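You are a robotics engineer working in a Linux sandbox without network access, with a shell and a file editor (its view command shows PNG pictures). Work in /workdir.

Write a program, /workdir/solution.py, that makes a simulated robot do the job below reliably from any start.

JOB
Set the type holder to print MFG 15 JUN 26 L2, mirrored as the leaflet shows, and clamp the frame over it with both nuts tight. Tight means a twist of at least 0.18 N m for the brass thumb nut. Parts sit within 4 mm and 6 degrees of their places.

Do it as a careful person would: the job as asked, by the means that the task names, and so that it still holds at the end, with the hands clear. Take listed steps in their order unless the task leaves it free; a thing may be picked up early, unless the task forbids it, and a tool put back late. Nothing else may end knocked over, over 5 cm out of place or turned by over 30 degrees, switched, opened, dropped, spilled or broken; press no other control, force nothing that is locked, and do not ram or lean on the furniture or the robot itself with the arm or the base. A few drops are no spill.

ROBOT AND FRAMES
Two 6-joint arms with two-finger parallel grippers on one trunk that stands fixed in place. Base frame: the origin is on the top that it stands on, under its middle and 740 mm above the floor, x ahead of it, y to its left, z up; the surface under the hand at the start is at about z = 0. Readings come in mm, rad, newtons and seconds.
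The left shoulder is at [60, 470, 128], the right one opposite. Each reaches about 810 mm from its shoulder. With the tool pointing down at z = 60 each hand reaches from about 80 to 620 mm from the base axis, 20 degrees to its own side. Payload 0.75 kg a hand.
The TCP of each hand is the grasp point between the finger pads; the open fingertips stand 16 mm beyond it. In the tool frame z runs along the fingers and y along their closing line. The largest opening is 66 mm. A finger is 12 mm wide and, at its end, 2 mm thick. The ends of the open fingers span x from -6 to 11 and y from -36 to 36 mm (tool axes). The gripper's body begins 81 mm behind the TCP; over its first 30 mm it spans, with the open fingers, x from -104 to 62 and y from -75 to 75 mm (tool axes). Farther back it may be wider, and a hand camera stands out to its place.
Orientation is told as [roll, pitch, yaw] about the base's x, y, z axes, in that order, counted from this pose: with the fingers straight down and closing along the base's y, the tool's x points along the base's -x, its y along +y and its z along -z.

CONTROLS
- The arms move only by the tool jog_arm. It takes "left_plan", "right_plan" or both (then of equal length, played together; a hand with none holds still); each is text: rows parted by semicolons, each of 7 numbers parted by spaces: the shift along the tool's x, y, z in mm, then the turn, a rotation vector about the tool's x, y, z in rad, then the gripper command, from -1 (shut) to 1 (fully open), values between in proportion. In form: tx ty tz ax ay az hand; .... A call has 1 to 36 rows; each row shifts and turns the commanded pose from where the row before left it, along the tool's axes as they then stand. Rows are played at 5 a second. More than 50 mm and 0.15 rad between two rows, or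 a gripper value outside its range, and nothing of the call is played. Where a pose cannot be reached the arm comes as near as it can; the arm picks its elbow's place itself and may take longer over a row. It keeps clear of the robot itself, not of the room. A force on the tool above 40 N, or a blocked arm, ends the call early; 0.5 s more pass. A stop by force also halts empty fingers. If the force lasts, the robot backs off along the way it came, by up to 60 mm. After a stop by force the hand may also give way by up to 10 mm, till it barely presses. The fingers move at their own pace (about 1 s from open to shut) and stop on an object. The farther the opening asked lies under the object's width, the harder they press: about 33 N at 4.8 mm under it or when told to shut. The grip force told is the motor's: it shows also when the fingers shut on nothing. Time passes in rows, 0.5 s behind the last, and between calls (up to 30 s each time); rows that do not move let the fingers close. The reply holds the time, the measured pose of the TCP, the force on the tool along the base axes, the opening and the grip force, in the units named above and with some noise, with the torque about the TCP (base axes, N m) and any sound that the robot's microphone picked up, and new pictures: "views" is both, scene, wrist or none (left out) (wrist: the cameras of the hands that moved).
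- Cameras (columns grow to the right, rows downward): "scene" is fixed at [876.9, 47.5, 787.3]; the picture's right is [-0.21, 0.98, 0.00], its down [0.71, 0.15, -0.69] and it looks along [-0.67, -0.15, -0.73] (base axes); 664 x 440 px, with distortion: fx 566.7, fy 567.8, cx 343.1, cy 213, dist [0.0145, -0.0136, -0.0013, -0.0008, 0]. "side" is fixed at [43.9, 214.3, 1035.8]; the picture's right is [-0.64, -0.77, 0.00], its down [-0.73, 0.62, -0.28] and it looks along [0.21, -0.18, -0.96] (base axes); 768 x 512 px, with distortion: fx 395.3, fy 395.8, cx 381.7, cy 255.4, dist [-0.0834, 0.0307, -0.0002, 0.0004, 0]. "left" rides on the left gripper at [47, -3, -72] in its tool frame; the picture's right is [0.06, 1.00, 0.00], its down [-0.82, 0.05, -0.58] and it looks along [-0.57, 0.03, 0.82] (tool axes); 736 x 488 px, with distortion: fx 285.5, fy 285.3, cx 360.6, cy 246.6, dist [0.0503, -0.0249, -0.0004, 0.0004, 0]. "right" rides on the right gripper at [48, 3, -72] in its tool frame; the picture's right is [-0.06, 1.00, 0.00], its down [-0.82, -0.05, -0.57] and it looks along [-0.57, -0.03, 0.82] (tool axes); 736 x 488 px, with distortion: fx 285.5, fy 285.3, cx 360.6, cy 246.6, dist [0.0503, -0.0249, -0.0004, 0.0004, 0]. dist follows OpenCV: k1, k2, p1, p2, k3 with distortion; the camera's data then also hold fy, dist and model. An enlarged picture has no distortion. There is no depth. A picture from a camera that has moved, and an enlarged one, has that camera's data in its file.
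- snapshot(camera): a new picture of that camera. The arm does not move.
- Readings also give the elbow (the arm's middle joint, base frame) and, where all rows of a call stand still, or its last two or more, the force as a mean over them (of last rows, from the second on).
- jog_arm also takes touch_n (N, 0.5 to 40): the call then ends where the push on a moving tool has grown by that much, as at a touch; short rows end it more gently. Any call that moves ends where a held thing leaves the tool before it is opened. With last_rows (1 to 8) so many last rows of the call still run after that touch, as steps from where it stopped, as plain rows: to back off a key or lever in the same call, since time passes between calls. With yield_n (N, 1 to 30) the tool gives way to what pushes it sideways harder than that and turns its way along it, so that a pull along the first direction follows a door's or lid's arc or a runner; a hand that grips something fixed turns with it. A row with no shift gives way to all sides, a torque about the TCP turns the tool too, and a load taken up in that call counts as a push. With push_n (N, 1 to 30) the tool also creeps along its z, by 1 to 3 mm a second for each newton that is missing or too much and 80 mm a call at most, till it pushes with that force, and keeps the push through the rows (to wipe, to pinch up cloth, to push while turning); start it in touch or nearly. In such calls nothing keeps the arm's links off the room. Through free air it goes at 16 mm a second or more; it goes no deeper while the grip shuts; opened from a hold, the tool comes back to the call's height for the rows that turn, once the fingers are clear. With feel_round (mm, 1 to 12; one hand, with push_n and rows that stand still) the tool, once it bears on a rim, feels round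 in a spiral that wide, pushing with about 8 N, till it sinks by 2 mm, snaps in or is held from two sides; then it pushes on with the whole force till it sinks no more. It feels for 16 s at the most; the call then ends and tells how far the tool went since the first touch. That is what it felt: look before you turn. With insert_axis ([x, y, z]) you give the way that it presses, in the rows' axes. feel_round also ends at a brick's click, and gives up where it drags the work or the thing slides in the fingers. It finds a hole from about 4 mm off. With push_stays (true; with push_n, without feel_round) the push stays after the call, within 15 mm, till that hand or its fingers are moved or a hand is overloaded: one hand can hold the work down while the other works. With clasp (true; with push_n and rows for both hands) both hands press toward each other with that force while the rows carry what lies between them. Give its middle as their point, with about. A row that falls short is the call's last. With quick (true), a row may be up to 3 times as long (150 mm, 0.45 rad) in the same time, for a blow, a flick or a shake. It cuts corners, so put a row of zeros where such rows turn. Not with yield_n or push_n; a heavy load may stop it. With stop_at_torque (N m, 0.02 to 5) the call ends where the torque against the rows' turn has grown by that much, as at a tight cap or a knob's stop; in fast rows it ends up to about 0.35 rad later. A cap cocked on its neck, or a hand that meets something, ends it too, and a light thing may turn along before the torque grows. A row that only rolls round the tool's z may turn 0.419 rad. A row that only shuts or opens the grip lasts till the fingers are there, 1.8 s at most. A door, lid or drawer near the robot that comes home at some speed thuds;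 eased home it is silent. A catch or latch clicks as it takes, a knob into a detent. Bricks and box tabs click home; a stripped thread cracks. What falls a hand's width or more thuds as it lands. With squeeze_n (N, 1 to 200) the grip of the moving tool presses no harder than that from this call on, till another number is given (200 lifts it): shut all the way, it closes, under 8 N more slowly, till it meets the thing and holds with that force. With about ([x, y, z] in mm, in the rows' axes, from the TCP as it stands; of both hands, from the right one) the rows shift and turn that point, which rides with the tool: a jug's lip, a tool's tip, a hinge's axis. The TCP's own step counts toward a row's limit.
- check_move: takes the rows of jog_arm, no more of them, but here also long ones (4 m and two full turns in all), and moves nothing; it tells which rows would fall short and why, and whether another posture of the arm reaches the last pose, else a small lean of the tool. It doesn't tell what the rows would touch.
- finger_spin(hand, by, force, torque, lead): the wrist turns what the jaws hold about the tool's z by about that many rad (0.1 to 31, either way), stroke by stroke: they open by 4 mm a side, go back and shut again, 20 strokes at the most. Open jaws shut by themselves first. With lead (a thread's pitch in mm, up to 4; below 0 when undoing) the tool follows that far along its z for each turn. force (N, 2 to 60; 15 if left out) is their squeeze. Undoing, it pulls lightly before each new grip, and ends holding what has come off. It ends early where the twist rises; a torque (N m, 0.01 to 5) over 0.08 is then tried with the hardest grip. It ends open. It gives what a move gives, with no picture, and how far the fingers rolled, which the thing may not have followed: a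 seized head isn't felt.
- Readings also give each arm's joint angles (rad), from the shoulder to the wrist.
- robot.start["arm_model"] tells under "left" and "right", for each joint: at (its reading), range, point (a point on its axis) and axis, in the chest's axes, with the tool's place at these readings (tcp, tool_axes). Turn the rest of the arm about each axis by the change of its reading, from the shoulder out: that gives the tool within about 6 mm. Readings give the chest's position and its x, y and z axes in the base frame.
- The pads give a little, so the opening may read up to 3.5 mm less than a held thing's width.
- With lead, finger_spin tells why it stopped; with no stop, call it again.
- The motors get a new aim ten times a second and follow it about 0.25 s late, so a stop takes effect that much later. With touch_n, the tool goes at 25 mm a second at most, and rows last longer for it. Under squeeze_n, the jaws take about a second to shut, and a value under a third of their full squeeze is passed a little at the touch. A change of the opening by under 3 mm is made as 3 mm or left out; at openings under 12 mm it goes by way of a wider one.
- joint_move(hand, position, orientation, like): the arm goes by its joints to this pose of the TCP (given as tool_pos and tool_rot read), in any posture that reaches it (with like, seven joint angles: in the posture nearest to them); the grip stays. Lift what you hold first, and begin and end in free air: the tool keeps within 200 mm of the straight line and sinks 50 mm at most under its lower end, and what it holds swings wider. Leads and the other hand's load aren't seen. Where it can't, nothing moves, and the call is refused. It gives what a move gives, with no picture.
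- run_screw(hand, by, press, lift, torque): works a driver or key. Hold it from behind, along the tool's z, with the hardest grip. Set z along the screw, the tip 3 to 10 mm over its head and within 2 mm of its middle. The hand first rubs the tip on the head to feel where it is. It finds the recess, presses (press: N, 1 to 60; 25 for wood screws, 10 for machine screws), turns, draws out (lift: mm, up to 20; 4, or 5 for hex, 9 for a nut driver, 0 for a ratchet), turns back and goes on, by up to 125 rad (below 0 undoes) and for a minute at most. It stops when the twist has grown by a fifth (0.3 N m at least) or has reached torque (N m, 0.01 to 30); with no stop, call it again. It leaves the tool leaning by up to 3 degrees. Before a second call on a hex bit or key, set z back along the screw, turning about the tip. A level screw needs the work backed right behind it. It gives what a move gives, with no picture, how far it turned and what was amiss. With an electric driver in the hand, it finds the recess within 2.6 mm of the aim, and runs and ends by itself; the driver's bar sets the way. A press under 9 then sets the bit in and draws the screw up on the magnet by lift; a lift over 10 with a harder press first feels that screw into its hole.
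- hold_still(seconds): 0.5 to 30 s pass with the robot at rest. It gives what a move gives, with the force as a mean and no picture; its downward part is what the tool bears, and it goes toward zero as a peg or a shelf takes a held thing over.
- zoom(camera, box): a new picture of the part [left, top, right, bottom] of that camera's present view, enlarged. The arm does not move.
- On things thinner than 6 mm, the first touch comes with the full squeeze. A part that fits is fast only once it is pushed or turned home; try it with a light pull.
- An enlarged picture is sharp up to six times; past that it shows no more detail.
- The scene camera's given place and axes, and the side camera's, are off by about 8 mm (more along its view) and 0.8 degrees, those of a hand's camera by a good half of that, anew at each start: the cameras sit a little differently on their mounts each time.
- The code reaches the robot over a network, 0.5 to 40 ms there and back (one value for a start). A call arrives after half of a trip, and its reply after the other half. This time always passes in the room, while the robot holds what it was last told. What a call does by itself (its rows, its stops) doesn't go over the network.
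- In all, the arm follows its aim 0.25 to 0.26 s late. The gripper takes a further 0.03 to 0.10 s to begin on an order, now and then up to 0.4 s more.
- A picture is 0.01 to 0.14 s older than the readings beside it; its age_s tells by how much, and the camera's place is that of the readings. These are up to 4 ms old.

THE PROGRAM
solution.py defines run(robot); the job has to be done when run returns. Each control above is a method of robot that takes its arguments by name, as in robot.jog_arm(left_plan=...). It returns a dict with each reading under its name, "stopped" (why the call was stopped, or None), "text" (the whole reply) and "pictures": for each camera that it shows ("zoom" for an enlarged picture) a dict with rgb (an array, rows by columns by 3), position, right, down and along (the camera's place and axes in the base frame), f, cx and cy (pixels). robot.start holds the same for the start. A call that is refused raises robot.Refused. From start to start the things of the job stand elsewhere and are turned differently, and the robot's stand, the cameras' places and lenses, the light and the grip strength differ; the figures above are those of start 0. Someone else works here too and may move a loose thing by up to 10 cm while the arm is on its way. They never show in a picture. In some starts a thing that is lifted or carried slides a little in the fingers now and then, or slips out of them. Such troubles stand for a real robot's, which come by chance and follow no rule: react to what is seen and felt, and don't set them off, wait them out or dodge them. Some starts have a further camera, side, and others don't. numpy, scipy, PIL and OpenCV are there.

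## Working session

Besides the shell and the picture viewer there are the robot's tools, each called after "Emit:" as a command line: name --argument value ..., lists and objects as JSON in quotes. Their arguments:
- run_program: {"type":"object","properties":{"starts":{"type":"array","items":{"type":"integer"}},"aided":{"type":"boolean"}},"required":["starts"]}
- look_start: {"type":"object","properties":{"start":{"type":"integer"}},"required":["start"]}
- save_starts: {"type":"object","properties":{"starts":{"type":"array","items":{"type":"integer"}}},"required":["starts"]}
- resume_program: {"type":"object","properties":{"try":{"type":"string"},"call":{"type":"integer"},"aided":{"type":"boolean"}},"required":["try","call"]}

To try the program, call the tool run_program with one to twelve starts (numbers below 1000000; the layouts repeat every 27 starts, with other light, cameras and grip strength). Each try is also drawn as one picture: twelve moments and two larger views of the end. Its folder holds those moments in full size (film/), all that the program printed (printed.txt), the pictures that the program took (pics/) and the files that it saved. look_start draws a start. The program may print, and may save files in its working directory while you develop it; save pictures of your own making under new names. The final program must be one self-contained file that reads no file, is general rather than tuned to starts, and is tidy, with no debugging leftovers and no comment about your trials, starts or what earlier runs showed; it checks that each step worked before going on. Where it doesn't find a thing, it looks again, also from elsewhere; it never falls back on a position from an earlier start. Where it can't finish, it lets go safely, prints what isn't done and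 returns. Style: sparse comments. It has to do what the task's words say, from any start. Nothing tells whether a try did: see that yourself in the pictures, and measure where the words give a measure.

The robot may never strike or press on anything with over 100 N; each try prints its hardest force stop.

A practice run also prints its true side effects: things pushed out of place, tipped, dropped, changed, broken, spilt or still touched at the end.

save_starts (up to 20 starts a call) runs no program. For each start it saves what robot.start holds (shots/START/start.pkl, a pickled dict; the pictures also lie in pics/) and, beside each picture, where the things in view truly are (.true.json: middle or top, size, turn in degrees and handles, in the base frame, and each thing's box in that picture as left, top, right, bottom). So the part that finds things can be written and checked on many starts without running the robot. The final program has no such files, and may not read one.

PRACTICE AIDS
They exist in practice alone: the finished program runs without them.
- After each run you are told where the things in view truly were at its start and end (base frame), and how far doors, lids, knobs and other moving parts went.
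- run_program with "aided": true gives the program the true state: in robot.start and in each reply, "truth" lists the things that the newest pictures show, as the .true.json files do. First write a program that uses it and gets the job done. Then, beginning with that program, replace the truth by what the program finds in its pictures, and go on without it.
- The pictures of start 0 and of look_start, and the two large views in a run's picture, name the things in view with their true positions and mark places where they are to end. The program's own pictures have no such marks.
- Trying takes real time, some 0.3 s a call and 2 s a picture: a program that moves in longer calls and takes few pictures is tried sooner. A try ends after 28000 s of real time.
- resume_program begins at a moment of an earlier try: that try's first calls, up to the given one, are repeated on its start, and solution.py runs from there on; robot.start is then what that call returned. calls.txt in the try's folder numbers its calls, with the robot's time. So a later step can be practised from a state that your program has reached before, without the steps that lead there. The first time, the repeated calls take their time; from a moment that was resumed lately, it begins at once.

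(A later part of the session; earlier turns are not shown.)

```bash
cd /workdir && cat src/35_find.py src/40_arm.py
```

```text
RED, GREEN = (1, -2, 1), (-1, 2, -1)
GLYPH_SCALE, GLYPH_WINDOW, GLYPH_TURNS = 1.5, 64, 72


def blobs(mask, scale):
    """Each blob's window, its own mask in that window and its area."""
    count, labels, stats, _ = cv2.connectedComponentsWithStats(mask.astype(np.uint8))
    for k in range(1, count):
        x, y, width, height, area = stats[k]
        window = slice(y, y + height), slice(x, x + width)
        yield window, labels[window] == k, area / scale ** 2


def standard(patch):
    patch = cv2.GaussianBlur(patch.astype(np.float32), (0, 0), 0.6 * GLYPH_SCALE).ravel()
    return unit(patch - patch.mean())


@lru_cache
def glyph_bank():
    """Every face at every turn about its red's middle: (name, yaw, middle) and the patterns."""
    keys, patterns = [], []
    for name in GLYPHS:
        outlines = glyph_outlines(name)
        moments = [cv2.moments(o.astype(np.float32)) for o in outlines]
        signs = [-np.sign(cv2.contourArea(o.astype(np.float32), True)) for o in outlines]
        total = sum(s * np.array([m["m10"], m["m01"], m["m00"]]) for s, m in zip(signs, moments))
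        middle = total[:2] / total[2]
        for yaw in np.arange(GLYPH_TURNS) * 2 * np.pi / GLYPH_TURNS:
            turn, image = rot(Z * yaw)[:2, :2], np.zeros((4 * GLYPH_WINDOW,) * 2, np.uint8)
            cv2.fillPoly(image, [np.rint((o - middle) @ turn.T * 4 * GLYPH_SCALE + 2 * GLYPH_WINDOW - 0.5).astype(np.int32)
                                 for o in outlines], 255)
            keys.append((name, yaw, turn @ middle))
            patterns.append(standard(cv2.resize(image, (GLYPH_WINDOW,) * 2, interpolation=cv2.INTER_AREA)))
    return keys, np.array(patterns)


def red_marks(picture, z):
    """The red marks that are wholly in view at level z, each as (middle, patch of its redness)."""
    red = picture.soft @ np.array(RED, np.float32) / (cv2.dilate(picture.soft[..., 0], np.ones((5, 5))) + 30)
    red, seen = picture.from_above(np.maximum(red, 0), z, GLYPH_SCALE)
    red = cv2.morphologyEx(cv2.GaussianBlur(red, (0, 0), 0.7), cv2.MORPH_TOPHAT, np.ones((15, 15)))
    marked = (red > 0.05) & (red > 0.35 * cv2.dilate(red, np.ones((15, 15))))
    border = cv2.dilate((~seen).astype(np.uint8), np.ones((3, 3))) > 0
    for window, own, area in blobs(cv2.dilate(marked.astype(np.uint8), np.ones((6, 6))), GLYPH_SCALE):
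        if 60 < area < 900 and max(own.shape) < 50 * GLYPH_SCALE and (own & border[window]).sum() < 12:
            patch = np.where(own, red[window], 0)
            patch = np.pad(np.clip(patch / np.percentile(patch[own], 90) - 0.25, 0, 0.75), 2).astype(np.float32)
            moments = cv2.moments(patch)
            middle = np.array([moments["m10"], moments["m01"]]) / moments["m00"]
            yield ((middle - 2 + (window[1].start, window[0].start)) / GLYPH_SCALE + TABLE_LOW,
                   cv2.getRectSubPix(patch, (GLYPH_WINDOW + 2,) * 2, tuple(middle)))


def find_sorts(picture, floors=(CASE_FLOOR,)):
    """The upright sorts in view, each as (name, pose, likeness), on the floor that fits it best."""
    keys, patterns = glyph_bank()
    shifts, found = [(1, 1), (0, 1), (2, 1), (1, 0), (1, 2)], []
    for floor in floors:
        for middle, patch in red_marks(picture, floor + SORT_HEIGHT - 0.7):
            likeness = patterns @ np.array([standard(patch[y:y + GLYPH_WINDOW, x:x + GLYPH_WINDOW]) for x, y in shifts]).T
            k, shift = np.unravel_index(likeness.argmax(), likeness.shape)
            name, yaw, offset = keys[k]
            T = flat(*(middle + (np.array(shifts[shift]) - 1) / GLYPH_SCALE - offset), floor, yaw)
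            if likeness.max() > 0.8 and Fit(picture, sort_edges(name), T, [2, 2, 8, 0.04, 0.04, 0.06],
                                            (0, 0, SORT_HEIGHT)).search(2).score > 0.55:
                found.append((name, T, likeness.max()))
    found.sort(key=lambda sort: -sort[2])
    faces = [picture.on_level(picture.pixels(carry(T, Z * SORT_HEIGHT)), SORT_HEIGHT) for _, T, _ in found]
    return [sort for k, sort in enumerate(found) if all(norm(faces[k] - face) > 8 for face in faces[:k])]


def patches(picture, mask, z):
    """Where patches of the mask lie that are about as large as a nut or a sort at level z."""
    above = picture.from_above(mask.astype(np.float32), z, 1)[0] > 0.5
    for window, own, area in blobs(cv2.morphologyEx(above.astype(np.uint8), cv2.MORPH_OPEN, np.ones((4, 4))), 1):
        if 160 < area < 2000:
            yield np.r_[np.argwhere(own).mean(0)[::-1] + (window[1].start, window[0].start) + TABLE_LOW, z]


def yellowness(picture):
    return (picture.soft[..., :2].min(2) - picture.soft[..., 2]) / (picture.soft.max(2) + 30)


def pale(picture):
    return (picture.soft.min(2) > 0.9 * top_brightness(picture)) & (picture.tint(GREEN) < 0.1)


def find_nuts(picture, level=0.0):
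    """Fits of the nuts in view that lie flat at this level."""
    yellow, green, found = yellowness(picture), picture.tint(GREEN), []

    def share(image, least, T, z, radius):
        ring = picture.pixels(carry(T, [point for point, _ in arc(0, 0, z, radius)]))
        return (picture.sample(ring, image) > least).mean()

    for spot in patches(picture, yellow > 0.2, level + 0.7 * NUT_HEIGHT):
        guess = pose((*spot[:2], level + NUT_HEIGHT))
        if level > 0 or share(green, 0.1, guess, -NUT_HEIGHT / 2, 27) > 0.3:
            fit = Fit(picture, nut_edges, guess, [3, 3, 4, 0.01, 0.01, 1e-4]).search(2)
            if fit.score > (0.3 if level > 0 else 0.5) and share(yellow, 0.15, fit.pose, 0, 10) > 0.85:
                found.append(fit)
    return found


def upside_down(picture, T):
    """Whether the nut at T shows the collar of its underside."""
    return Fit(picture, lambda eye: arc(0, 0, 1, 8, pieces=40), T, [0.5, 0.5, 1, 1e-3, 1e-3, 1e-4]).search(2).score > 0.6


def top_brightness(picture):
    table = picture.soft[(picture.tint(GREEN) > 0.15) & (picture.free > 0)]
    return np.median(table.mean(1)) if len(table) else np.nan


def find_bars(picture, z, width, light, most=4):
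    """Poses at which something as long as the holder may lie on the green top."""
    scale = 0.25
    thing = np.clip(1.3 - picture.tint(GREEN) / 0.15, 0, 1) * (light | (picture.soft.mean(2) < 0.9 * top_brightness(picture)))
    thing, _ = picture.from_above(thing, z, scale, 0.45)
    best, yaws = np.full(thing.shape, -1.0), np.zeros(thing.shape)
    y, x = np.mgrid[-38:39, -38:39] / scale
    for yaw in np.arange(-np.pi, 0, np.pi / 40):
        along, across = abs(x * np.cos(yaw) + y * np.sin(yaw)), abs(y * np.cos(yaw) - x * np.sin(yaw))
        inside = (along < 124) & (across < width / 2)
        around = (along < 146) & (across < width / 2 + 26) & ((along > 130) | (across > width / 2 + 6))
        value = cv2.filter2D(thing, -1, (inside / inside.sum() - around / around.sum()).astype(np.float32))
        best, yaws = np.maximum(best, value), np.where(value > best, yaw, yaws)
    found = []
    while len(found) < most and best.max() > 0.3:
        row, column = np.unravel_index(best.argmax(), best.shape)
        found.append(flat(*(np.array([column, row]) / scale + TABLE_LOW), z, yaws[row, column]))
        cv2.circle(best, (int(column), int(row)), int(70 * scale), -1, -1)
    return found


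def lightness(picture, T):
    """How light a bar's two ends are against the green top."""
    spots = picture.pixels(carry(T, [(x, y, 0) for x in (-100, -90, 90, 100) for y in (-14, 14)]))
    spots = spots[picture.shows(spots)]
    return float(np.median(picture.sample(spots)) / top_brightness(picture)) if len(spots) else np.nan


def find_bar(picture, model, z, width, light, slack):
    """The best fit of the holder (light) or the frame (dark); the camera may be turned by slack."""
    fits = []
    for guess in find_bars(picture, z - 0.1 * width, width, light):
        guess[2, 3] = z
        if (lightness(picture, guess) > 0.75) == light:
            fit = Fit(picture, model, guess, [12, 7, 5 + 150 * slack, slack, slack, 0.05]).search()
            if fit.score > 0.72 and fit.count > 70 and (lightness(picture, fit.pose) > 0.75) == light:
                fits.append(fit)
    return max(fits, key=lambda fit: fit.score * fit.count, default=None)


def find_holder(picture, slack=0.015):
    return find_bar(picture, holder_edges, HOLDER_TOP, 76, True, slack)


def find_frame(picture, slack=0.015):
    return find_bar(picture, frame_edges, FRAME_RESTING, 40, False, slack)


def best_frame(picture, guesses, spread, least):
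    """The best fit of the frame from these guesses that is dark all over its top."""
    dark, found = picture.soft.mean(2) / top_brightness(picture), []
    top = [(x, y, 0) for x in range(-120, 121, 15) for y in (-17, -12.5, 12.5, 17)]
    for guess in guesses:
        fit = Fit(picture, frame_edges, guess, spread).search(3)
        spots = picture.pixels(carry(fit.pose, top))
        spots = spots[picture.shows(spots)]
        if fit.score > least and len(spots) > 30 and (picture.sample(spots, dark) < 0.8).mean() > 0.85:
            found.append(fit)
    return max(found, key=lambda fit: fit.score, default=None)


def find_fallen_frame(picture):
    """The best fit of a frame that lies on the table or leans on something."""
    guesses = [guess @ pose(turn=rot(Y * pitch)) for z, pitch in ((FRAME_THICKNESS, 0), (25, -0.15), (25, 0.15), (50, 0))
               for guess in find_bars(picture, z, 40, False, 2) if guess[0, 3] < 430]
    fit = best_frame(picture, guesses, [12, 7, 8, 0.08, 0.05, 0.05], 0.7)
    return fit if fit and fit.count > 150 and abs(fit.pose[2, 1]) < 0.4 else None


class Trouble(Exception):
    """A step did not work."""


class OutOfReach(Trouble):
    pass


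def pointing(place, yaw, tilt=0.0):
    """A tool pose with the fingers down; a positive tilt leans the hand to its camera's side."""
    return pose(place, rot(Z * yaw) @ FINGERS_DOWN @ rot(-Y * tilt))


def between(a, b, share, turn):
    return pose(a[:3, 3] + (b[:3, 3] - a[:3, 3]) * share, rot(turn * share) @ a[:3, :3])


class Chain:
    """An arm's kinematics."""

    JOINTS = [0, 1, 3, 4, 5, 6]

    def __init__(self, model, chest):
        self.zero = np.array(model["at"])[self.JOINTS]
        self.low, self.high = np.array(model["range"])[self.JOINTS].T
        self.points = carry(chest, np.array(model["point"])[self.JOINTS])
        self.axes = unit(np.array(model["axis"])[self.JOINTS]) @ chest[:3, :3].T
        self.tool = chest @ pose(model["tcp"], upright(model["tool_axes"]))
        self.shoulder = self.points[1]
        self.roll_sense = np.sign(self.axes[5] @ self.tool[:3, 2])

    def links(self, joints):
        T, out = np.eye(4), []
        for point, axis, angle in zip(self.points, self.axes, joints - self.zero):
            turn = rot(axis * angle)
            T = T @ pose(point - turn @ point, turn)
            out.append(T)
        return np.array(out)

    def forward(self, joints):
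        return self.links(joints)[-1] @ self.tool

    def solve(self, T, joints):
        for _ in range(40):
            links = self.links(joints)
            now = links[-1] @ self.tool
            axes = np.einsum("kij,kj->ki", links[:, :3, :3], self.axes)
            points = np.einsum("kij,kj->ki", links[:, :3, :3], self.points) + links[:, :3, 3]
            J = np.hstack([np.cross(axes, now[:3, 3] - points) / 300, axes]).T
            miss = np.r_[(T[:3, 3] - now[:3, 3]) / 300, rotvec(T[:3, :3] @ now[:3, :3].T)]
            if abs(miss).max() < 2e-5:
                return joints
            step = np.linalg.solve(J.T @ J + 1e-6 * np.eye(6), J.T @ miss)
            joints = joints + step * min(1, 0.35 / abs(step).max())
        return None

    def guess(self, T):
        """Joint angles from which solve finds the usual posture for this pose."""
        out = T[:3, 3] - 200 * T[:3, 2] - self.shoulder
        home = self.tool[:3, 3] - self.shoulder
        swing = wrap(np.arctan2(out[1], out[0]) - np.arctan2(home[1], home[0])) * np.sign(self.axes[0, 2])
        joints = np.array([self.zero[0] + swing, 0.3, 1.4, 0, 1.4, 0])
        now = self.forward(joints)
        joints[5] = wrap(np.arctan2(T[:3, 0] @ now[:3, 1], T[:3, 0] @ now[:3, 0]) * self.roll_sense)
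        return joints

    def wound(self, joints):
        """How far the wrist is turned clockwise from the middle of its range."""
        return joints[5] * self.roll_sense

    def room(self, joints):
        """How far the nearest joint is from its end."""
        if joints is None:
            return -1.0
        return min((joints - self.low - [0, 0, 0.1, 0, 0, 0]).min(), (self.high - joints).min())


class Arm:
    """One arm, moved in true poses: it makes up for its joints' friction and its readings' error."""

    def __init__(self, robot, side):
        start = robot.start
        self.robot, self.side = robot, side
        self.chain = Chain(start["arm_model"][side], pose(start["chest position"], upright(start["chest axes"])))
        self.easy_yaw = -np.sign(self.chain.shoulder[1]) * np.pi / 2
        self.offset, self.lean = np.zeros(3), np.eye(3)
        self.told_mount = inv(self.chain.tool) @ Picture(start["pictures"][side]).told
        self.mount = self.told_mount
        self.note(start)
        self.opening = self.opened = min(self.width, 66.0)
        self.held = self.origin = None
        self.restart()

    def note(self, reply):
        turn = Rotation.from_euler("xyz", reply[self.side + "_tool_rot"]).as_matrix() @ FINGERS_DOWN
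        self.reply, self.reading = reply, pose(reply[self.side + "_tool_pos"], turn)
        self.joints = np.array(reply[self.side + "_joint angles"])[Chain.JOINTS]
        self.width = reply[self.side + "_grip_width"]
        self.force = np.array(reply[self.side + "_force"])

    @property
    def pose(self):
        return self.as_true(self.reading)

    def as_true(self, T):
        return pose(T[:3, 3] + self.offset, self.lean @ T[:3, :3])

    def as_read(self, T):
        return pose(T[:3, 3] - self.offset, self.lean.T @ T[:3, :3])

    def correct(self, error):
        """Takes it that the hand truly is at error @ pose."""
        true = error @ self.pose
        self.offset, self.lean = true[:3, 3] - self.reading[:3, 3], true[:3, :3] @ self.reading[:3, :3].T

    def level_by(self, T, point=(0, 0, 0)):
        """Corrects the readings by a thing that is seen at T and is known to be level. Gives its pose."""
        pivot = carry(T, point)
        error = pose(pivot, levelling(T[:3, 2])) @ pose(-pivot)
        self.correct(error)
        return error @ T

    def joints_for(self, T):
        return self.chain.solve(self.as_read(T), self.chain.guess(self.as_read(T)))

    def reaches(self, *poses, bend=0.6):
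        """Whether the arm gets to these poses with its elbow bent by at least that much."""
        return all(self.chain.room(joints) > 0.04 and joints[2] > bend for joints in map(self.joints_for, poses))

    def present(self):
        joints = self.chain.solve(self.reading, self.joints)
        return self.joints if joints is None else joints

    def friction(self, joints):
        """How far each joint trails its command; at the shoulder that grows with the load."""
        out = norm((self.chain.forward(joints)[:3, 3] - self.chain.shoulder)[:2]) / 550
        return np.array([4.5, 3 + 9.5 * out ** 1.5, 6.5, 2.5, 1, 3]) * 1e-3

    def restart(self):
        """For when the robot has put the command back to where the arm stands."""
        self.goal = self.driven = self.present()
        self.sag, self.play = np.zeros(6), np.zeros(6)

    def rebase(self):
        """For when the hand is free: what it trails its goal by is taken as sag."""
        now = self.present()
        self.sag, self.goal, self.driven = self.sag + self.driven - now, now, now

    def command(self):
        return self.chain.forward(self.driven + self.sag + self.play)

    def row(self, before, after):
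        change = inv(before) @ after
        return " ".join(f"{v:.5f}" for v in (*change[:3, 3], *rotvec(change), self.opening / 33 - 1))

    def can_go(self, *stops):
        """Whether the arm gets through these poses without meeting the robot."""
        try:
            path = self.path(stops, 40.0)
        except OutOfReach:
            return False
        poses = [self.chain.forward(joints) for joints in [self.goal] + path[::-(len(path) // 12 + 1)][::-1]]
        plan = ";".join(self.row(a, b) for a, b in zip(poses, poses[1:]))
        return "short" not in self.robot.check_move(**{self.side + "_plan": plan})["text"]

    def path(self, stops, step):
        joints, out = self.goal, []
        for stop in stops:
            a, b = self.chain.forward(joints), self.as_read(stop)
            turn = rotvec(b[:3, :3] @ a[:3, :3].T)
            for turn in (turn, turn - 2 * np.pi * unit(turn))[:1 + (norm(turn) > 1)]:
                rows = int(max(norm(b[:3, 3] - a[:3, 3]) / step, norm(turn) / min(step / 150, 0.133))) + 1
                shares = np.arange(1, rows + 1) / rows
                if rows > 3:
                    shares = np.r_[shares[0] / 3, shares[:-1], 1 - shares[0] / 3, 1]
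                leg = [joints]
                for share in shares:
                    leg.append(self.chain.solve(between(a, b, share, turn), leg[-1]))
                    if self.chain.room(leg[-1]) < min(0.0, self.chain.room(joints)):
                        break
                else:
                    break
            else:
                raise OutOfReach(f"the {self.side} hand can't reach {np.round(stop[:3, 3])}")
            out, joints = out + leg[1:], leg[-1]
        return out

    def move(self, *stops, step=30.0, rest=1, opening=None, **options):
        """Goes on from the last goal through these poses. With options, a stop is no trouble and is told."""
        if opening is not None:
            self.opened, self.opening = self.opening or self.opened, opening
        path, rows = self.path(stops, step), []
        for joints in path + [path[-1] if path else self.goal] * rest:
            before, change = self.command(), joints - self.driven
            moves = (abs(change) > 1.5e-3) | (change * self.play > 0)
            self.play = np.where(moves, np.sign(change) * self.friction(joints), self.play)
            self.goal, self.driven = joints, np.where(moves, joints, self.driven)
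            after = self.command()
            turn = rotvec(after[:3, :3] @ before[:3, :3].T)
            poses = [before, between(before, after, 0.5, turn), after] if norm(turn) > 0.148 else [before, after]
            rows += [self.row(a, b) for a, b in zip(poses, poses[1:])]
        stop = ""
        for first in range(0, len(rows), 36):
            plan = {self.side + "_plan": ";".join(rows[first:first + 36])}
            self.note(self.robot.jog_arm(**plan, views="none", **options))
            stop = self.reply["stopped"] or ("short of its goal" if "short by" in self.reply["text"] else "")
            if "left the tool" in stop or self.width < 5:
                stop, self.origin = stop or ("" if self.origin is None else "nothing is held"), None
            if stop:
                self.restart()
                if not options:
                    raise Trouble(f"the {self.side} hand: {stop}")
                break
        return stop

    def spin(self, place, point, angle, wobble=0.0, **options):
        """Turns the upright hand clockwise about its point, which stays at place or circles round it."""
        yaw = yaw_of(self.lean @ self.chain.forward(self.goal)[:3, :3] @ FINGERS_DOWN)
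        shares = np.linspace(0, 1, int(abs(angle) / 0.13) + 2)[1:]
        circle = [wobble * np.sin(np.pi * s) ** 2 * rot(Z * 8 * np.pi * s)[0] for s in shares]
        return self.move(*(pointing(place + off, yaw - angle * s) @ pose(-point) for s, off in zip(shares, circle)),
                         step=20, **options)

    def settle(self, T, within=1.0, tries=5, step=30.0):
        """Moves through free air to T and corrects till it is there."""
        for _ in range(tries):
            miss = inv(T) @ self.pose
            if norm(miss[:3, 3]) < within and norm(rotvec(miss)) < 0.012 * max(within, 0.7):
                return
            self.rebase()
            self.move(T, step=step)

    def lower(self, most):
        """Goes straight down till the hand bears on something, and eases off. Tells whether it does."""
        self.rebase()
        start = self.pose
        for depth in np.arange(5, most + 5, 5):
            before = self.pose[2, 3]
            self.move(shifted(start, -Z * depth), step=3)
            if depth > 5 and before - self.pose[2, 3] < 2.5:
                self.move(shifted(start, Z * (self.pose[2, 3] - start[2, 3] - 1)), step=3)
                return True
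        return False

    def grip(self, opening):
        self.origin = None
        self.move(opening=opening, rest=2)
        return self.width

    def rise(self, by):
        self.rebase()
        self.move(shifted(self.pose, Z * by / 3), shifted(self.pose, Z * by), step=12)

    def look(self, point=None, span=0.0):
        """A picture from the hand's camera; with a point, an enlarged one of span mm around it."""
        if point is None:
            data = self.robot.snapshot(camera=self.side)["pictures"][self.side]
        else:
            wide = Picture(self.robot.start["pictures"][self.side], self.pose @ self.mount)
            size = np.array([wide.w, wide.h]) * np.clip(span * wide.scale(point) / wide.h, 1 / 6, 1)
            corner = np.clip(wide.pixels(point) - size / 2, 0, (wide.w, wide.h) - size)
            data = self.robot.zoom(camera=self.side, box=[int(v) for v in (*corner, *(corner + size))])
            data = data["pictures"]["zoom"]
        picture = Picture(data)
        self.reading = picture.told @ inv(self.told_mount)
        picture.camera = self.pose @ self.mount
        picture.whole = picture.free
        picture.free = picture.without(*(carry(self.pose, finger_corners(self.width, side)) for side in (-1, 1)),
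                                       grow=int(picture.K[0, 0] / 90))
        return picture

    def measure_load(self, picture, model, spread, pivot=(0, 0, 0)):
        """Fits the held thing, which may have slid and swung between the fingers. Gives the fit's score."""
        def fit(slide, swing):
            guess = pose(FINGERTIP + slide * Z, rot(Y * swing)) @ pose(-FINGERTIP) @ self.held
            return Fit(picture, model, self.pose @ guess, spread, pivot).search(3)

        still = fit(0, 0)
        slid = max((fit(slide, swing) for slide in (1, 5) for swing in (-0.2, 0, 0.2)), key=lambda fit: fit.score)
        best = slid if slid.score > still.score + 0.15 else still
        if best.score > 0.4:
            self.held = inv(self.pose) @ best.pose
        return best.score

    @property
    def load(self):
        return self.pose @ self.held

    def calibrate(self, picture):
        """Finds the camera's true place on the hand from the fingers in its picture."""
        picture.camera = self.told_mount
        fits = [Fit(picture, finger_edges(self.width), pose(Z * z), [5, 4, 3, 0.01, 0.01, 0.01]).search(3)
                for z in (-5, 0, 5)]
        best = max(fits, key=lambda fit: fit.score)
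        best = Fit(picture, best.model, pose(best.pose[:3, 3]), [5, 5, 5, 0.01, 0.01, 0.01]).refine()
        if best.score > 0.7:
            self.mount = inv(best.pose) @ self.told_mount
        return best.score
```

```bash
cd /workdir && cat src/50_bench.py src/55_fallen.py
```

```text
class Bench:
    """The two arms and what is known of the holder."""

    PARKS = {"left": pointing((250, 330, 240), -0.6), "right": pointing((250, -340, 240), 0.6)}

    def __init__(self, robot):
        self.robot = robot
        self.left, self.right = Arm(robot, "left"), Arm(robot, "right")
        self.holder = None
        self.row = []
        self.rng, self.setbacks, self.problem = np.random.default_rng(0), 0, None

    def prepare(self):
        for arm in (self.right, self.left):
            seen = arm.calibrate(Picture(self.robot.start["pictures"][arm.side]))
            self.park(arm)
            if seen < 0.85 and arm.calibrate(Picture(self.robot.snapshot(camera=arm.side)["pictures"][arm.side])) < 0.7 > seen:
                raise Trouble(f"the {arm.side} camera doesn't show its fingers")
        self.locate_holder()

    def park(self, arm):
        self.travel(arm, self.PARKS[arm.side], 150, within=30)

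    def withdraw(self):
        self.free_hands()
        self.park(self.left)
        self.park(self.right)

    def other(self, arm):
        return self.left if arm is self.right else self.right

    def clear_for(self, arm):
        idle = self.other(arm)
        if norm((idle.pose - self.PARKS[idle.side])[:3, 3]) > 50:
            self.park(idle)

    @staticmethod
    def way(arm, T, height):
        """The stops on the way to T with the TCP at least this high."""
        if norm((T - arm.pose)[:2, 3]) < 20 and norm(rotvec(inv(T) @ arm.pose)) < 0.3:
            return [T]
        return [shifted(P, Z * (height - P[2, 3])) for P in (arm.pose, T) if P[2, 3] < height - 2] + [T]

    def travel(self, arm, T, height, within=3.0, step=30.0):
        arm.rebase()
        arm.move(*self.way(arm, T, height), step=step)
        if norm((T - arm.pose)[:3, 3]) > within:
            arm.settle(T, within, 3)

    def can_take(self, arm, grasp, height, bend=0.8):
        """Whether the arm can come down to this grasp, with room to spare towards its base."""
        inward = 14 * unit((arm.chain.shoulder - grasp[:3, 3]) * (1, 1, 0)) - 6 * Z
        return (arm.reaches(grasp, shifted(grasp, Z * 60), bend=bend)
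                and arm.can_go(*self.way(arm, shifted(grasp, Z * 60), height), shifted(grasp, inward)))

    @staticmethod
    def take(arm, grasp, thing):
        """Comes down to the grasp, shuts the fingers on the thing and lifts it a little."""
        arm.settle(shifted(grasp, Z * 9), 1.5, 2, step=10)
        unloaded = max(arm.force[2], 3)
        for _ in range(3):
            arm.settle(grasp, 1.3, 1, step=6)
            short = (arm.pose - grasp)[2, 3]
            if short > 1.3 and arm.force[2] > unloaded + 7:
                arm.move(shifted(grasp, Z * short), step=3)
                break
        if norm((grasp - arm.pose)[:3, 3] / (3, 3, 7)) > 1:
            raise Trouble("the fingers didn't get to their place")
        arm.held = inv(arm.pose) @ thing
        arm.held[1, 3] = 0
        arm.grip(0)
        arm.origin = arm.as_read(thing)
        arm.move(shifted(grasp, Z * 14), step=6)

    def put_down(self, arm, grasp, height):
        """Sets the load down with the hand at this pose. Gives the pose in which it was left."""
        self.travel(arm, shifted(grasp, Z * 18), height, step=25)
        if not arm.lower(40):
            raise Trouble("the table wasn't felt")
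        landed = arm.load
        arm.grip(arm.opened)
        arm.rise(50)
        return landed

    def free_hands(self):
        """Puts back what a hand still carries, lets go of anything else and lifts the hands."""
        for arm in (self.left, self.right):
            if arm.origin is not None:
                self.put_down(arm, arm.as_true(arm.origin) @ inv(arm.held), 110)
            elif arm.opening == 0:
                arm.grip(arm.opened)
            if arm.pose[2, 3] < 120:
                arm.rise(130 - arm.pose[2, 3])
            if arm.opening < 36:
                arm.grip(36)

    @staticmethod
    def viewpoint(arm, x, y, z):
        """The upright pose nearest to this place that the arm reaches with ease."""
        inward = unit((arm.chain.shoulder - (x, y, z)) * (1, 1, 0))
        poses = (pointing((x, y, z) + shift * inward, 0) for shift in (*range(0, 200, 15), *range(-20, -160, -20)))
        return next((T for T in poses if arm.reaches(T, bend=0.7)), pointing((x, y, z), 0))

    def overview(self, arm, x, y, z=240):
        self.clear_for(arm)
        x, y = (x, y) + self.rng.uniform(-20, 20, 2) * (self.setbacks > 0)
        self.travel(arm, self.viewpoint(arm, x, y, z), 150, within=20)
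        return self.look_past_holder(arm)

    def clearance(self, T, opening, wall=np.inf):
        """How far the hand stays from the holder and the mast, and its body from what leans back from x = wall."""
        points = carry(T, hand_points(opening))
        local = abs(carry(inv(self.holder), points))
        local[:, 2] = points[:, 2]
        holder = min(np.linalg.norm(np.maximum(local - size, 0), axis=1).min() for size in ((126, 40, 8), (126, 22, 56)))
        mast = (np.linalg.norm(points[:, :2], axis=1) - np.where(points[:, 2] < 75, 48, 28)).min()
        body = points[hand_points(opening)[:, 2] < -80]
        return min(holder, mast, (wall + 0.7 * body[:, 2] - body[:, 0]).min())

    @staticmethod
    def wall(picture, T):
        """The x from which on something tall, such as the leaflet, may stand near this place."""
        green, seen = picture.from_above(picture.tint(GREEN), 0, 0.25)
        light, _ = picture.from_above(picture.soft.min(2), 0, 0.25)
        pale = seen & (green < 0.05) & (light > np.median(light[green > 0.1]))
        cells = np.argwhere(cv2.morphologyEx(pale.astype(np.uint8), cv2.MORPH_OPEN, np.ones((7, 7))))[:, ::-1] * 4.0 + TABLE_LOW
        near = cells[(abs(cells[:, 1] - T[1, 3]) < 130) & (cells[:, 0] > 320), 0]
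        return max(near.min(initial=min(T[0, 3] + 35, 400)), 330)

    @staticmethod
    def bare_spots(picture, room):
        """Places on the table with so much bare top around them."""
        green, _ = picture.from_above(picture.tint(GREEN), 0, 0.5)
        bare = cv2.morphologyEx((green > 0.08).astype(np.uint8), cv2.MORPH_CLOSE, np.ones((2, 2)))
        distance = 2 * cv2.distanceTransform(np.pad(bare, 1), cv2.DIST_L2, 5)[1:-1, 1:-1]
        return np.argwhere(distance[::5, ::5] > room)[:, ::-1] * 10.0 + TABLE_LOW

    def fixed_pictures(self):
        for camera in ("scene", "side"):
            if camera in self.robot.start["pictures"]:
                yield Picture(self.robot.snapshot(camera=camera)["pictures"][camera])

    def locate_holder(self):
        """Takes the holder's yaw from a fixed camera and its place from the left hand's."""
        arm = self.left
        rough = next(filter(None, map(find_holder, self.fixed_pictures())), None)
        middle = rough.pose[:2, 3] if rough else np.array([240.0, -20.0])
        for aside in ((0, 40), (-50, 60), (60, 60)):
            self.travel(arm, self.viewpoint(arm, *(middle + aside), 200), 200, within=15)
            fit = find_holder(arm.look(), 0.05)
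            if fit:
                break
        else:
            raise Trouble("the holder wasn't found")
        level = levelling(fit.pose[:3, 2]) @ fit.pose[:3, :3]
        yaw = yaw_of(rough.pose if rough else level)
        reach = rot(Z * yaw) @ fit.pose[:3, :3].T @ (fit.pose - arm.pose)[:3, 3]
        self.holder = flat(*(arm.pose[:3, 3] + reach)[:2], HOLDER_TOP, yaw)
        arm.correct(self.holder @ inv(fit.pose))

    def above_holder(self, arm):
        self.clear_for(arm)
        x, y = self.holder[:2, 3]
        self.travel(arm, self.viewpoint(arm, x, y + 0.1 * arm.chain.shoulder[1], 190), 150, within=20)

    def take_bearings(self, arm):
        """Corrects an arm's readings by a look at the holder from well above."""
        self.above_holder(arm)
        self.sight_holder(arm, 12)

    def in_holder(self, u, v=0.0, z=0.0):
        return self.holder @ pose((u, v, z))

    def beside_holder(self, T):
        return bool((abs(carry(inv(self.holder), T[:3, 3])[:2]) > (126, 36)).any())

    def look_past_holder(self, arm, *zoom):
        picture = arm.look(*zoom)
        picture.free = picture.without(carry(self.holder, block(-126, 126, -40, 40, -36, -28)),
                                       carry(self.holder, block(-126, 126, -22, 22, -28, 18)), grow=0)
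        return picture

    def row_bodies(self):
        return [carry(self.in_holder(u, 0, -SLOT_DEPTH), sort_corners(name)) for name, u in self.row]

    def sight_holder(self, arm, spread, *bodies, model=None, least=0.5):
        """Corrects the arm's readings by a look at the holder; bodies hide parts of it."""
        picture = arm.look()
        turn = 0.004 + spread / 300
        free = picture.without(*bodies, *([] if model else self.row_bodies()))
        fit = Fit(picture, model or holder_edges, self.holder, [spread, spread, spread, turn, turn, turn],
                  carry(inv(self.holder), arm.pose[:3, 3]), free).search()
        if fit.score < least or fit.count < 40:
            raise Trouble("the holder wasn't seen clearly")
        arm.correct(self.holder @ inv(fit.pose))
        picture.camera = arm.pose @ arm.mount
        return picture

    def read_line(self, arm):
        """Measures where the sorts stand in the slot."""
        picture = arm.look(self.holder[:3, 3], 200)
        seen = Fit(picture, holder_edges, self.holder, [2, 2, 2, 0.01, 0.01, 0.01], free=picture.without(*self.row_bodies()))
        seen = seen.search(2).pose
        for k, (name, u) in enumerate(self.row):
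            fit = Fit(picture, lambda eye: glyph_edges(eye, name), seen @ pose((u, 0, -SLOT_DEPTH)),
                      [1.5, 0.6, 0.2, 0.003, 0.003, 0.02], (0, 0, SORT_HEIGHT)).search(2)
            if fit.score < 0.4:
                raise Trouble(f"{name} isn't seen in the line")
            self.row[k] = name, u + fit.change[0]


class Righter:
    """Stands up what has fallen over, by quarter turns."""

    LEANS, CARRY = (-0.62, 0.82), 100.0

    def __init__(self, bench, arm):
        self.bench, self.arm = bench, arm

    @staticmethod
    def hold(point, yaw=0.0, tilt=0.0):
        return pointing(point, yaw, tilt) @ pose(-FINGERTIP)

    def rescue(self, lies, spots):
        """Takes a closer look at the spots and tumbles the first thing that lies so. Gives where it then is."""
        for k, spot in enumerate(spots):
            if 20 < spot[0] < 420 and all(norm(spot - other) > 12 for other in spots[:k]):
                self.bench.overview(self.arm, *spot[:2], 130)
                picture = self.bench.look_past_holder(self.arm, spot, 120)
                fits = [(Fit(picture, lie.model, flat(*spot[:2], 2, yaw), [6, 6, 5, 0.03, 0.03, 0.13]).search(2), lie)
                        for lie in lies for yaw in np.arange(12) * np.pi / 6]
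                for fit, lie in sorted(fits, key=lambda found: -found[0].score):
                    if fit.score > 0.7 and fit.count > 35 and abs(fit.change[2]) < 9:
                        return self.stand_up(flat(*fit.pose[:3, 3], yaw_of(fit.pose)), lie, picture)
        return None

    def stand_up(self, T, lie, picture):
        """Carries the thing to a bare spot, by the grip with the most room for the fingers, and tumbles it there."""
        arm, bench, taken = self.arm, self.bench, pale(picture).astype(np.float32)
        grips = []
        for tilt, turns in product((0, -0.2, 0.2, -0.4, 0.4), range(4)):
            width, point = (lie.length, Z * lie.point[2]) if turns % 2 else (lie.width, lie.point)
            hold = self.hold(point, turns * np.pi / 2, tilt)
            landing = [(x, side * (width / 2 + y), 10) for x in (-3, 4, 10) for y in (8, 13, 18) for side in (-1, 1)]
            crowding = picture.sample(picture.pixels(carry(T @ hold, landing)), taken).mean()
            grips.append((crowding + abs(tilt) + 0.03 * (turns % 2) + bench.rng.uniform(0, 0.15) * bench.setbacks, width, hold))
        for _, width, hold in sorted(grips, key=lambda grip: grip[0]):
            if bench.clearance(T @ hold, width + 14, 400) > 0 and bench.can_take(arm, T @ hold, self.CARRY):
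                ground = self.ground(hold, shifted(T @ hold, Z * 90))
                self.grab(T, lie.model, hold, width)
                bench.put_down(arm, ground @ inv(arm.held), self.CARRY)
                self.tumble(ground, lie)
                return ground
        raise Trouble("a part has fallen out of reach")

    def turn_nut_over(self):
        """Sets the held nut down and turns it over by way of its rim."""
        ground = self.ground(self.hold(Z * 2.5))
        self.bench.put_down(self.arm, ground @ self.hold(Z * 2.5), self.CARRY)
        self.tumble(ground, NUT_FLAT)
        self.tumble(ground @ pose(-8 * X), NUT_ON_RIM)

    def ground(self, hold, *before):
        """A level pose on bare table with room for the hand to come down with this hold and to lean either way."""
        arm, bench, y = self.arm, self.bench, self.arm.chain.shoulder[1] / 2
        spots = np.vstack([bench.bare_spots(bench.overview(arm, x, y), 30) for x in (130, 330)])
        holds = [hold] + [self.hold(Z * 6, 0, tilt) for tilt in self.LEANS]
        lowest = np.array([carry(holds[1], (-104, 0, -81)), carry(holds[2], (62, 0, -81)), -25 * Y, 25 * Y])
        for spot in spots[np.argsort(np.linalg.norm(spots - (200, y), axis=1))][::2]:
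            for yaw in arm.easy_yaw + np.arange(12) * np.pi / 6:
                T = flat(*spot, 0, yaw)
                if (np.linalg.norm(carry(T, lowest)[:, None, :2] - spots, axis=2).min(1).max() < 12
                        and all(bench.clearance(grasp, 44, 400) > 10 for grasp in T @ holds)
                        and arm.reaches(*T @ holds, bend=0.85) and arm.can_go(*before, shifted(T @ hold, Z * 90), *T @ holds)):
                    return T
        raise Trouble("there is no room to turn a fallen part")

    def grab(self, T, model, hold, width):
        arm = self.arm
        arm.opening = width + 14
        for height, spread in ((55, 10), (28, 2)):
            self.bench.travel(arm, shifted(T @ hold, Z * height), 90, height / 10)
            fit = Fit(arm.look(carry(T, Z * 8), 110), model, T, [spread, spread, spread / 2 + 1, 0.03, 0.03, 0.1]).search()
            if fit.score < 0.45:
                raise Trouble("a fallen part wasn't seen clearly")
            T = flat(*fit.pose[:3, 3], yaw_of(fit.pose))
        self.bench.take(arm, T @ hold, T)
        if not -4 < arm.width - width < 6:
            raise Trouble("a fallen part isn't in the fingers")

    def tumble(self, T, lie):
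        """Turns the thing's x upwards: takes it with the hand leaning one way and sets it down leaning the other."""
        self.grab(T, lie.model, self.hold(lie.point, 0, self.LEANS[0]), lie.width)
        self.bench.put_down(self.arm, T @ self.hold(Z * 15, 0, self.LEANS[1]), 45)
```

```bash
cd /workdir && cat src/60_sorts.py src/70_frame.py
```

```text
class Compositor:
    """Sets the line with the left hand."""

    OPEN, CARRY = 36.0, 100.0
    VIEWS = [(170, 250), (300, 250), (110, 300), (230, 350), (350, 140), (150, 110), (370, 340), (100, 190)]

    def __init__(self, bench):
        self.bench, self.arm = bench, bench.left
        self.known = []
        self.case_yaw = -np.pi / 2

    def survey(self, x, y):
        arm, zooms = self.arm, []
        picture = self.bench.overview(arm, x, y, 220)
        for middle, _ in red_marks(picture, CASE_FLOOR + SORT_HEIGHT):
            spot = np.r_[middle, CASE_FLOOR + SORT_HEIGHT]
            if len(zooms) < 6 and not any(zoom.shows(zoom.pixels(spot + block(-24, 24, -24, 24, 0, 0))).all() for zoom in zooms):
                zooms.append(self.bench.look_past_holder(arm, spot, 170))
                for sort in find_sorts(zooms[-1]):
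                    self.remember(*sort)
        yaws = [yaw_of(T) for name, T, _ in self.known if name != "1"]
        if yaws:
            self.case_yaw = min(yaws, key=lambda yaw: abs(wrap(np.array(yaws) - yaw)).sum())
        return picture

    def standing(self, name):
        seen = [sort for sort in self.known if sort[0] == name]
        return self.facing(name, max(seen, key=lambda sort: sort[2])[1]) if seen else None

    def locate(self, name):
        """Where a sort of that name stands. It looks from more and more places, and at last for one that has fallen."""
        least, spots = 2 * (self.standing(name) is None), []
        for count, view in enumerate(self.VIEWS):
            if count >= least and self.standing(name) is not None:
                break
            picture = self.survey(*view)
            picture.free = picture.without(*(carry(T, sort_corners(seen)) for seen, T, _ in self.known))
            spots += patches(picture, pale(picture), 20)
        if self.standing(name) is None:
            spots = [spot for spot in spots if all(norm((spot - T[:3, 3])[:2]) > 14 for _, T, _ in self.known)]
            ground = Righter(self.bench, self.arm).rescue(sort_lies(name), spots)
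            if ground is not None:
                self.survey(*ground[:2, 3])
        if self.standing(name) is None:
            raise Trouble(f"{name} wasn't found standing")
        return self.standing(name)

    def remember(self, name, T, likeness):
        if not any(norm((T - other)[:2, 3]) < 15 and before > likeness for _, other, before in self.known):
            self.forget(T)
            self.known.append((name, T, likeness))

    def forget(self, T):
        self.known = [sort for sort in self.known if norm((T - sort[1])[:2, 3]) > 15]

    def facing(self, name, T):
        """The 1 looks the same turned round, so it is taken to stand like the others."""
        turned = name == "1" and abs(wrap(yaw_of(T) - self.case_yaw)) > np.pi / 2
        return T @ flat(0, 0, 0, np.pi * turned)

    @staticmethod
    def hold(name, tilt):
        """The hand's pose in a sort's frame."""
        return pointing((-2.5 if len(name) == 1 else 0, 0, 17), 0, tilt) @ pose(-FINGERTIP)

    def free_end(self):
        name, u = self.bench.row[-1] if self.bench.row else (None, SLOT_END)
        return u - (sort_width(name) / 2 if name else 0)

    def measure(self, name, guess, spread, span=60):
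        picture = self.arm.look(carry(guess, (0, 0, 20)), span)
        return Fit(picture, sort_edges(name), guess, spread, (0, 0, 24)).search(3)

    def pick(self, name, rough, hold):
        arm = self.arm
        arm.opening = self.OPEN
        self.bench.travel(arm, shifted(rough @ hold, Z * 60), self.CARRY, within=6)
        picture = arm.look(carry(rough, (0, 0, 25)), 130)
        near = [self.facing(name, T) for seen, T, _ in find_sorts(picture, rough[2, 3] + np.array([0, -10, 10])) if seen == name]
        self.forget(rough)
        T = min(near, key=lambda T: norm((T - rough)[:2, 3]), default=None)
        if T is None or abs(wrap(yaw_of(T) - yaw_of(rough))) > 0.4:
            raise Trouble(f"{name} isn't where it was")
        fit = Fit(picture, sort_edges(name), T, [3, 3, 5, 0.04, 0.04, 0.06], (0, 0, SORT_HEIGHT)).search(3)
        if fit.score > 0.55:
            T = pose(fit.pose[:3, 3], rot(Z * yaw_of(fit.pose)))
        arm.settle(shifted(T @ hold, Z * 22), 2.5, 2)
        fit = self.measure(name, T, [3, 3, 3, 0.025, 0.025, 0.06])
        if fit.score < 0.55:
            raise Trouble(f"{name} wasn't seen clearly")
        T = arm.level_by(fit.pose, (0, 0, 24))
        self.bench.take(arm, T @ hold, T)
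        arm.held[:3, :3] = hold[:3, :3].T
        self.check_held(name, hold)

    def check_held(self, name, hold):
        arm = self.arm
        if not 12.5 < arm.width < 19:
            raise Trouble(f"{name} isn't in the fingers")
        picture = arm.look(carry(arm.load, (0, 0, 19)), 64)
        if arm.measure_load(picture, sort_edges(name), [2, 1, 2, 0.015, 0.08, 0.015], (0, 0, 24)) < 0.45:
            raise Trouble(f"{name} isn't seen in the fingers")
        slide = carry(inv(arm.held), FINGERTIP) - carry(hold, FINGERTIP)
        if abs(slide).max() > 6 or norm(rotvec(arm.held @ hold)) > 0.16:
            raise Trouble(f"{name} has slid in the fingers")

    def insert(self, name, hold, side):
        """Dips one edge of the foot into the slot, brings it to the wall and rights it on the way down."""
        arm, bench = self.arm, self.bench
        half = sort_width(name) / 2
        home = self.free_end() - half
        last = home - half + SLOT_END < 8
        u = home - (4 if last else 5.5)

        def at(u, inside, depth, roll=0.15):
            edge = bench.in_holder(u, side * (SLOT_SIDE - inside), -depth)
            return edge @ pose(turn=rot(-X * side * roll)) @ pose((0, -side * FOOT_SIDE, 0)) @ inv(arm.held)

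        def edge():
            return carry(inv(bench.holder) @ arm.load, (0, side * FOOT_SIDE, 0)) * (1, 1, -1)

        bench.travel(arm, at(u, 3.5, -34), self.CARRY, 8, step=25)
        self.check_held(name, hold)
        bench.sight_holder(arm, 5, carry(arm.load, sort_corners(name)))
        arm.settle(at(u, 3.5, -23), 1.8, 3, step=12)
        arm.settle(at(u, 3.5, -7), 1.8, 2, step=8)
        bench.sight_holder(arm, 1, carry(arm.load, sort_corners(name)))
        arm.settle(at(u, 3.5, -4), 1.5, 3, step=5)
        if last:
            u = home + 0.3
            arm.move(at(u + 1.5, 3.5, -4), at(u, 3.5, -3), step=2)
        for depth in (3.5, 6, 8):
            arm.move(at(u, 3.5, depth), step=2.5)
            if edge()[2] > 1.8:
                break
        arm.move(at(u, -4, depth), at(u, -4, depth + 3, 0.08), at(u, -2, 10, 0), at(u, 0.45, 14, 0), step=2.5)
        if edge()[2] < SLOT_DEPTH - 2:
            arm.move(at(u, 0.45, 15, 0), at(u - 1, -2, 16, 0), at(u, 2.5, 16, 0), at(u, 0.45, 15, 0), step=2)
        if edge()[2] < SLOT_DEPTH - 2:
            arm.move(at(u, 0.45, -25, 0), step=8)
            return False
        arm.move(at(u, 0.45, 11.5, 0), at(home + 3, 0.45, 11.5, 0), step=2.5)
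        u = edge()[0]
        arm.move(at(u, 0.45, 12.5, 0), step=2)
        arm.grip(28)
        arm.rise(45)
        bench.row.append((name, u))
        return True

    def setting_hold(self, name, T):
        """A hold with which the sort can both be taken and be set, if there is one."""
        home = self.bench.in_holder(self.free_end() - sort_width(name) / 2 + 4, 0, -SLOT_DEPTH)
        for bend in (1.1, 0.88):
            for tilt in (0.2, 0.3, 0.1, 0.4, 0.0, 0.5):
                hold = self.hold(name, tilt)
                if self.arm.reaches(home @ hold, bend=bend) and self.bench.can_take(self.arm, T @ hold, self.CARRY):
                    return hold
        return None

    def restage(self, name, T):
        """Stands a sort that is awkward to take on a bare spot, turned as it will be set."""
        arm, bench = self.arm, self.bench
        holds = [flat(0, 0, 0, turn) @ self.hold(name, tilt)
                 for turn in (0, np.pi) for tilt in (0, -0.15, 0.15, -0.3, 0.3, -0.45, 0.45)]
        spots = np.vstack([bench.bare_spots(bench.overview(arm, x, 230), 42) for x in (130, 330)])
        spots = spots[np.argsort(np.linalg.norm(spots - (220, 200), axis=1))][:120:3]
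        for hold in holds:
            if bench.can_take(arm, T @ hold, self.CARRY):
                for spot in spots:
                    stage = flat(*spot, 0, yaw_of(bench.holder))
                    if (bench.clearance(stage @ hold, self.OPEN, 400) > 15 and bench.can_take(arm, stage @ hold, self.CARRY)
                            and self.setting_hold(name, stage) is not None):
                        self.pick(name, T, hold)
                        return bench.put_down(arm, stage @ inv(arm.held), self.CARRY)
        raise Trouble(f"{name} is out of reach")

    def set_sort(self, name):
        arm, bench = self.arm, self.bench
        arm.opening = self.OPEN
        T = self.locate(name)
        hold = self.setting_hold(name, T)
        if hold is None:
            T = self.restage(name, T)
            hold = self.setting_hold(name, T)
        self.pick(name, T, hold)
        if not any(self.insert(name, hold, side) for side in (1, -1, 1)):
            raise Trouble(f"{name} didn't go into the slot")

    def check_set(self, name):
        """Looks whether the newest sort stands in the slot, and where."""
        arm, bench = self.arm, self.bench
        bench.sight_holder(arm, 2)
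        fit = self.measure(name, bench.in_holder(bench.row[-1][1], 0, -SLOT_DEPTH), [2, 0.5, 1, 0.02, 0.02, 0.02])
        bench.row.pop()
        if fit.score < 0.35:
            raise Trouble(f"{name} isn't seen in the slot")
        bench.row.append((name, (inv(bench.holder) @ fit.pose)[0, 3]))

    def step(self, index):
        if len(self.bench.row) == index:
            self.set_sort(LINE[index])
        self.check_set(LINE[index])


class Framer:
    """Lays the frame over the line with the right hand."""

    OPEN, CARRY = 54.0, 120.0

    def __init__(self, bench):
        self.bench, self.arm = bench, bench.right
        self.rest = None

    def locate(self):
        arm, bench = self.arm, self.bench
        spots = [fit.pose[:2, 3] for fit in map(find_frame, bench.fixed_pictures()) if fit]
        spots = [spot for spot in spots if spot[1] < 0][:1] + [(300, -310), (200, -240), (400, -270), bench.holder[:2, 3] - (0, 80)]
        for x, y in spots:
            bench.overview(arm, x - 10, max(y, -330), 260)
            picture = arm.look()
            fit = find_frame(picture, 0.04) or self.rest is not None and find_fallen_frame(picture)
            if fit:
                return fit.pose
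        raise Trouble("the frame wasn't found")

    def measure(self, guess, spread, rolls=(0,)):
        picture = self.arm.look()
        picture.free = picture.without(*self.bench.row_bodies())
        fits = [Fit(picture, frame_edges, guess @ pose(turn=rot(X * roll)), spread).search() for roll in rolls]
        fit = max(fits, key=lambda fit: fit.score + 0.05 * (fit is fits[0]))
        if fit.score < 0.55 or fit.count < 60:
            raise Trouble("the frame wasn't seen clearly")
        return fit.pose

    def adapted(self, T, hold):
        """The hold for a frame that may lean: with the hand rolled less, and its fingertips above the holder."""
        roll = np.arcsin(T[2, 1])
        grasp = T @ pose(turn=rot(X * (np.clip(roll, -0.3, 0.3) - roll))) @ hold
        edge = carry(T, [(0, v, -FRAME_THICKNESS) for v in (-20, 20)])[:, 2].min()
        tip = carry(grasp, [FINGERTIP + Y * v for v in (-20, 20)])[:, 2].min()
        lowest = -np.inf if self.bench.beside_holder(T) else HOLDER_TOP + 1.2
        return inv(T) @ shifted(grasp, Z * (max(edge - 2.5, lowest) - tip))

    def best_hold(self, T):
        """The hold with which the frame can be laid, and the nearest one with which it can be taken."""
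        arm, bench = self.arm, self.bench
        for aside, tilt, yaw in product((0, 20, -20, 40, -40), (0, -0.15, 0.15, -0.3, 0.3), (np.pi, 0)):
            hold = pointing((aside, 0, -FRAME_THICKNESS - 2.5), yaw, tilt) @ pose(-FINGERTIP)
            grip = self.adapted(T, hold)
            if ((bench.clearance(T @ grip, self.OPEN) > 2 or not bench.beside_holder(T))
                    and arm.reaches(bench.in_holder(0, 0, 20) @ hold, bend=0.9) and bench.can_take(arm, T @ grip, self.CARRY)):
                return shifted(hold, -X * aside), grip
        raise Trouble("the frame is out of reach")

    def pick(self, T):
        arm, bench = self.arm, self.bench
        arm.opening = self.OPEN
        T = T @ flat(0, 0, 0, np.pi * (abs(wrap(yaw_of(T) - yaw_of(bench.holder))) > np.pi / 2))
        hold, grip = self.best_hold(T)
        bench.travel(arm, shifted(T @ grip, Z * 75), self.CARRY, 6)
        T = self.measure(T, [8, 8, 6, 0.05, 0.03, 0.04], (0, -0.2, 0.2))
        if T[2, 2] < 0.995 or bench.beside_holder(T) and bench.clearance(T @ grip, self.OPEN) < 2:
            hold, grip = self.best_hold(T)
            bench.travel(arm, shifted(T @ grip, Z * 75), self.CARRY, 6)
        arm.settle(shifted(T @ grip, Z * 25), 2.5, 2)
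        T = self.measure(T, [2, 2, 2, 0.01, 0.01, 0.01])
        bench.take(arm, T @ grip, T)
        self.rest = arm.origin = arm.origin if self.rest is None else self.rest
        self.check_held(hold)
        return hold

    def check_held(self, hold):
        arm = self.arm
        if not 35 < arm.width < 42:
            raise Trouble("the frame isn't in the fingers")
        picture = arm.look()
        picture.free = picture.without(*self.bench.row_bodies())
        if arm.measure_load(picture, frame_edges, [3, 1, 3, 0.02, 0.05, 0.02]) < 0.5:
            raise Trouble("the frame isn't seen in the fingers")
        aside, _, depth = -carry(inv(arm.held), FINGERTIP)
        if depth < (4.7 if self.bench.setbacks < 4 else 3) or abs(aside) > 12 or norm(rotvec(arm.held @ hold)) > 0.25:
            raise Trouble("the frame has slid in the fingers")

    def lay(self, hold):
        """Dips one bar beside the line, brings it against the type and feels for the studs."""
        arm, bench = self.arm, self.bench

        def at(u, v, height, roll=0.0):
            return bench.in_holder(u, v, height) @ pose(turn=rot(X * roll)) @ pose(Z * FRAME_THICKNESS) @ inv(arm.held)

        def height(u=0.0):
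            return carry(inv(bench.holder) @ arm.load, (u, 0, -FRAME_THICKNESS))[2]

        def sight(spread):
            bench.sight_holder(arm, spread, *(carry(arm.load, bar) for bar in frame_bars()), model=line_edges(bench.row))

        bench.travel(arm, at(0, -50, 55), self.CARRY, 8, step=20)
        self.check_held(hold)
        sight(6)
        arm.settle(at(1.3, -32, 32), 2.5, 2, step=12)
        sight(2)
        arm.settle(at(1.3, -2.5, 27, 0.2), 1.5, 3, step=8)
        self.check_held(hold)
        sight(1.5)
        arm.settle(at(1.3, -2.5, 22, 0.2), 1.2, 3, step=5)
        arm.move(at(1.3, -2.5, 12, 0.2), step=2.5)
        arm.move(at(1.3, 3.5, 12, 0.2), at(1.3, 3.5, 11.5), at(1.3, 0, 11), step=2.5)
        for u in (0.5, -2, -5, 0, 3, 6):
            level = min(height(), STUD_HEIGHT) - 4
            arm.move(at(u, -4, level), at(u, 4, level), at(u, 0, level), at(u / 2, 0, level - 4), step=2)
            if height() < 10.5:
                arm.move(at(0, -2, 3), at(0, 2, 0), at(0, 0, -3), step=2.5)
            if 4 <= height() < 8.5:
                self.check_held(hold)
            if height() < 4 or height() < 8.5 and abs(height(STUD_AT) - height(-STUD_AT)) < 10:
                arm.move(at(0, 0, height()), step=2.5)
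                arm.grip(self.OPEN)
                arm.rise(70)
                return True
        arm.move(at(0, 0, 35), step=6)
        return False

    def on_holder(self):
        """The frame's pose if it is seen to lie along the holder, and whether it is down over the studs."""
        arm, bench = self.arm, self.bench
        bench.above_holder(arm)
        bench.sight_holder(arm, 6, model=line_edges(bench.row, holder_base), least=0.35)
        picture = arm.look(bench.holder[:3, 3], 210)
        holder = Fit(picture, line_edges(bench.row, holder_base), bench.holder, [1, 1, 1, 0.01, 0.01, 0.01]).refine().pose
        picture.free, seat = picture.without(*bench.row_bodies()), holder @ pose(Z * FRAME_THICKNESS)
        leans = [((0, 0, 1), 0 * X), ((0, 0, 7), -0.06 * Y), ((0, 0, 7), 0.06 * Y), ((0, 0, 16), 0 * X),
                 ((0, 8, 13), -0.6 * X), ((0, -8, 13), 0.6 * X)]
        fit = (best_frame(picture, [seat], [1, 1, 1, 0.01, 0.01, 0.01], 0.6)
               or best_frame(picture, [seat @ pose(up, rot(lean)) for up, lean in leans], [5, 4, 4, 0.1, 0.02, 0.03], 0.5))
        if fit is None:
            return None, False
        ends = carry(inv(seat) @ fit.pose, [(-STUD_AT, 0, 0), (STUD_AT, 0, 0)]) - [(-STUD_AT, 0, 0), (STUD_AT, 0, 0)]
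        return bench.holder @ inv(holder) @ fit.pose, bool((abs(ends) < (2.5, 2, 4)).all())

    def fit_frame(self):
        T = None
        if self.rest is None:
            self.bench.take_bearings(self.arm)
            self.bench.read_line(self.arm)
        else:
            T, seated = self.on_holder()
            if seated:
                return
        hold = self.pick(self.locate() if T is None else T)
        if not (any(self.lay(hold) for _ in range(3)) and self.on_holder()[1]):
            raise Trouble("the frame isn't down over the studs")
```

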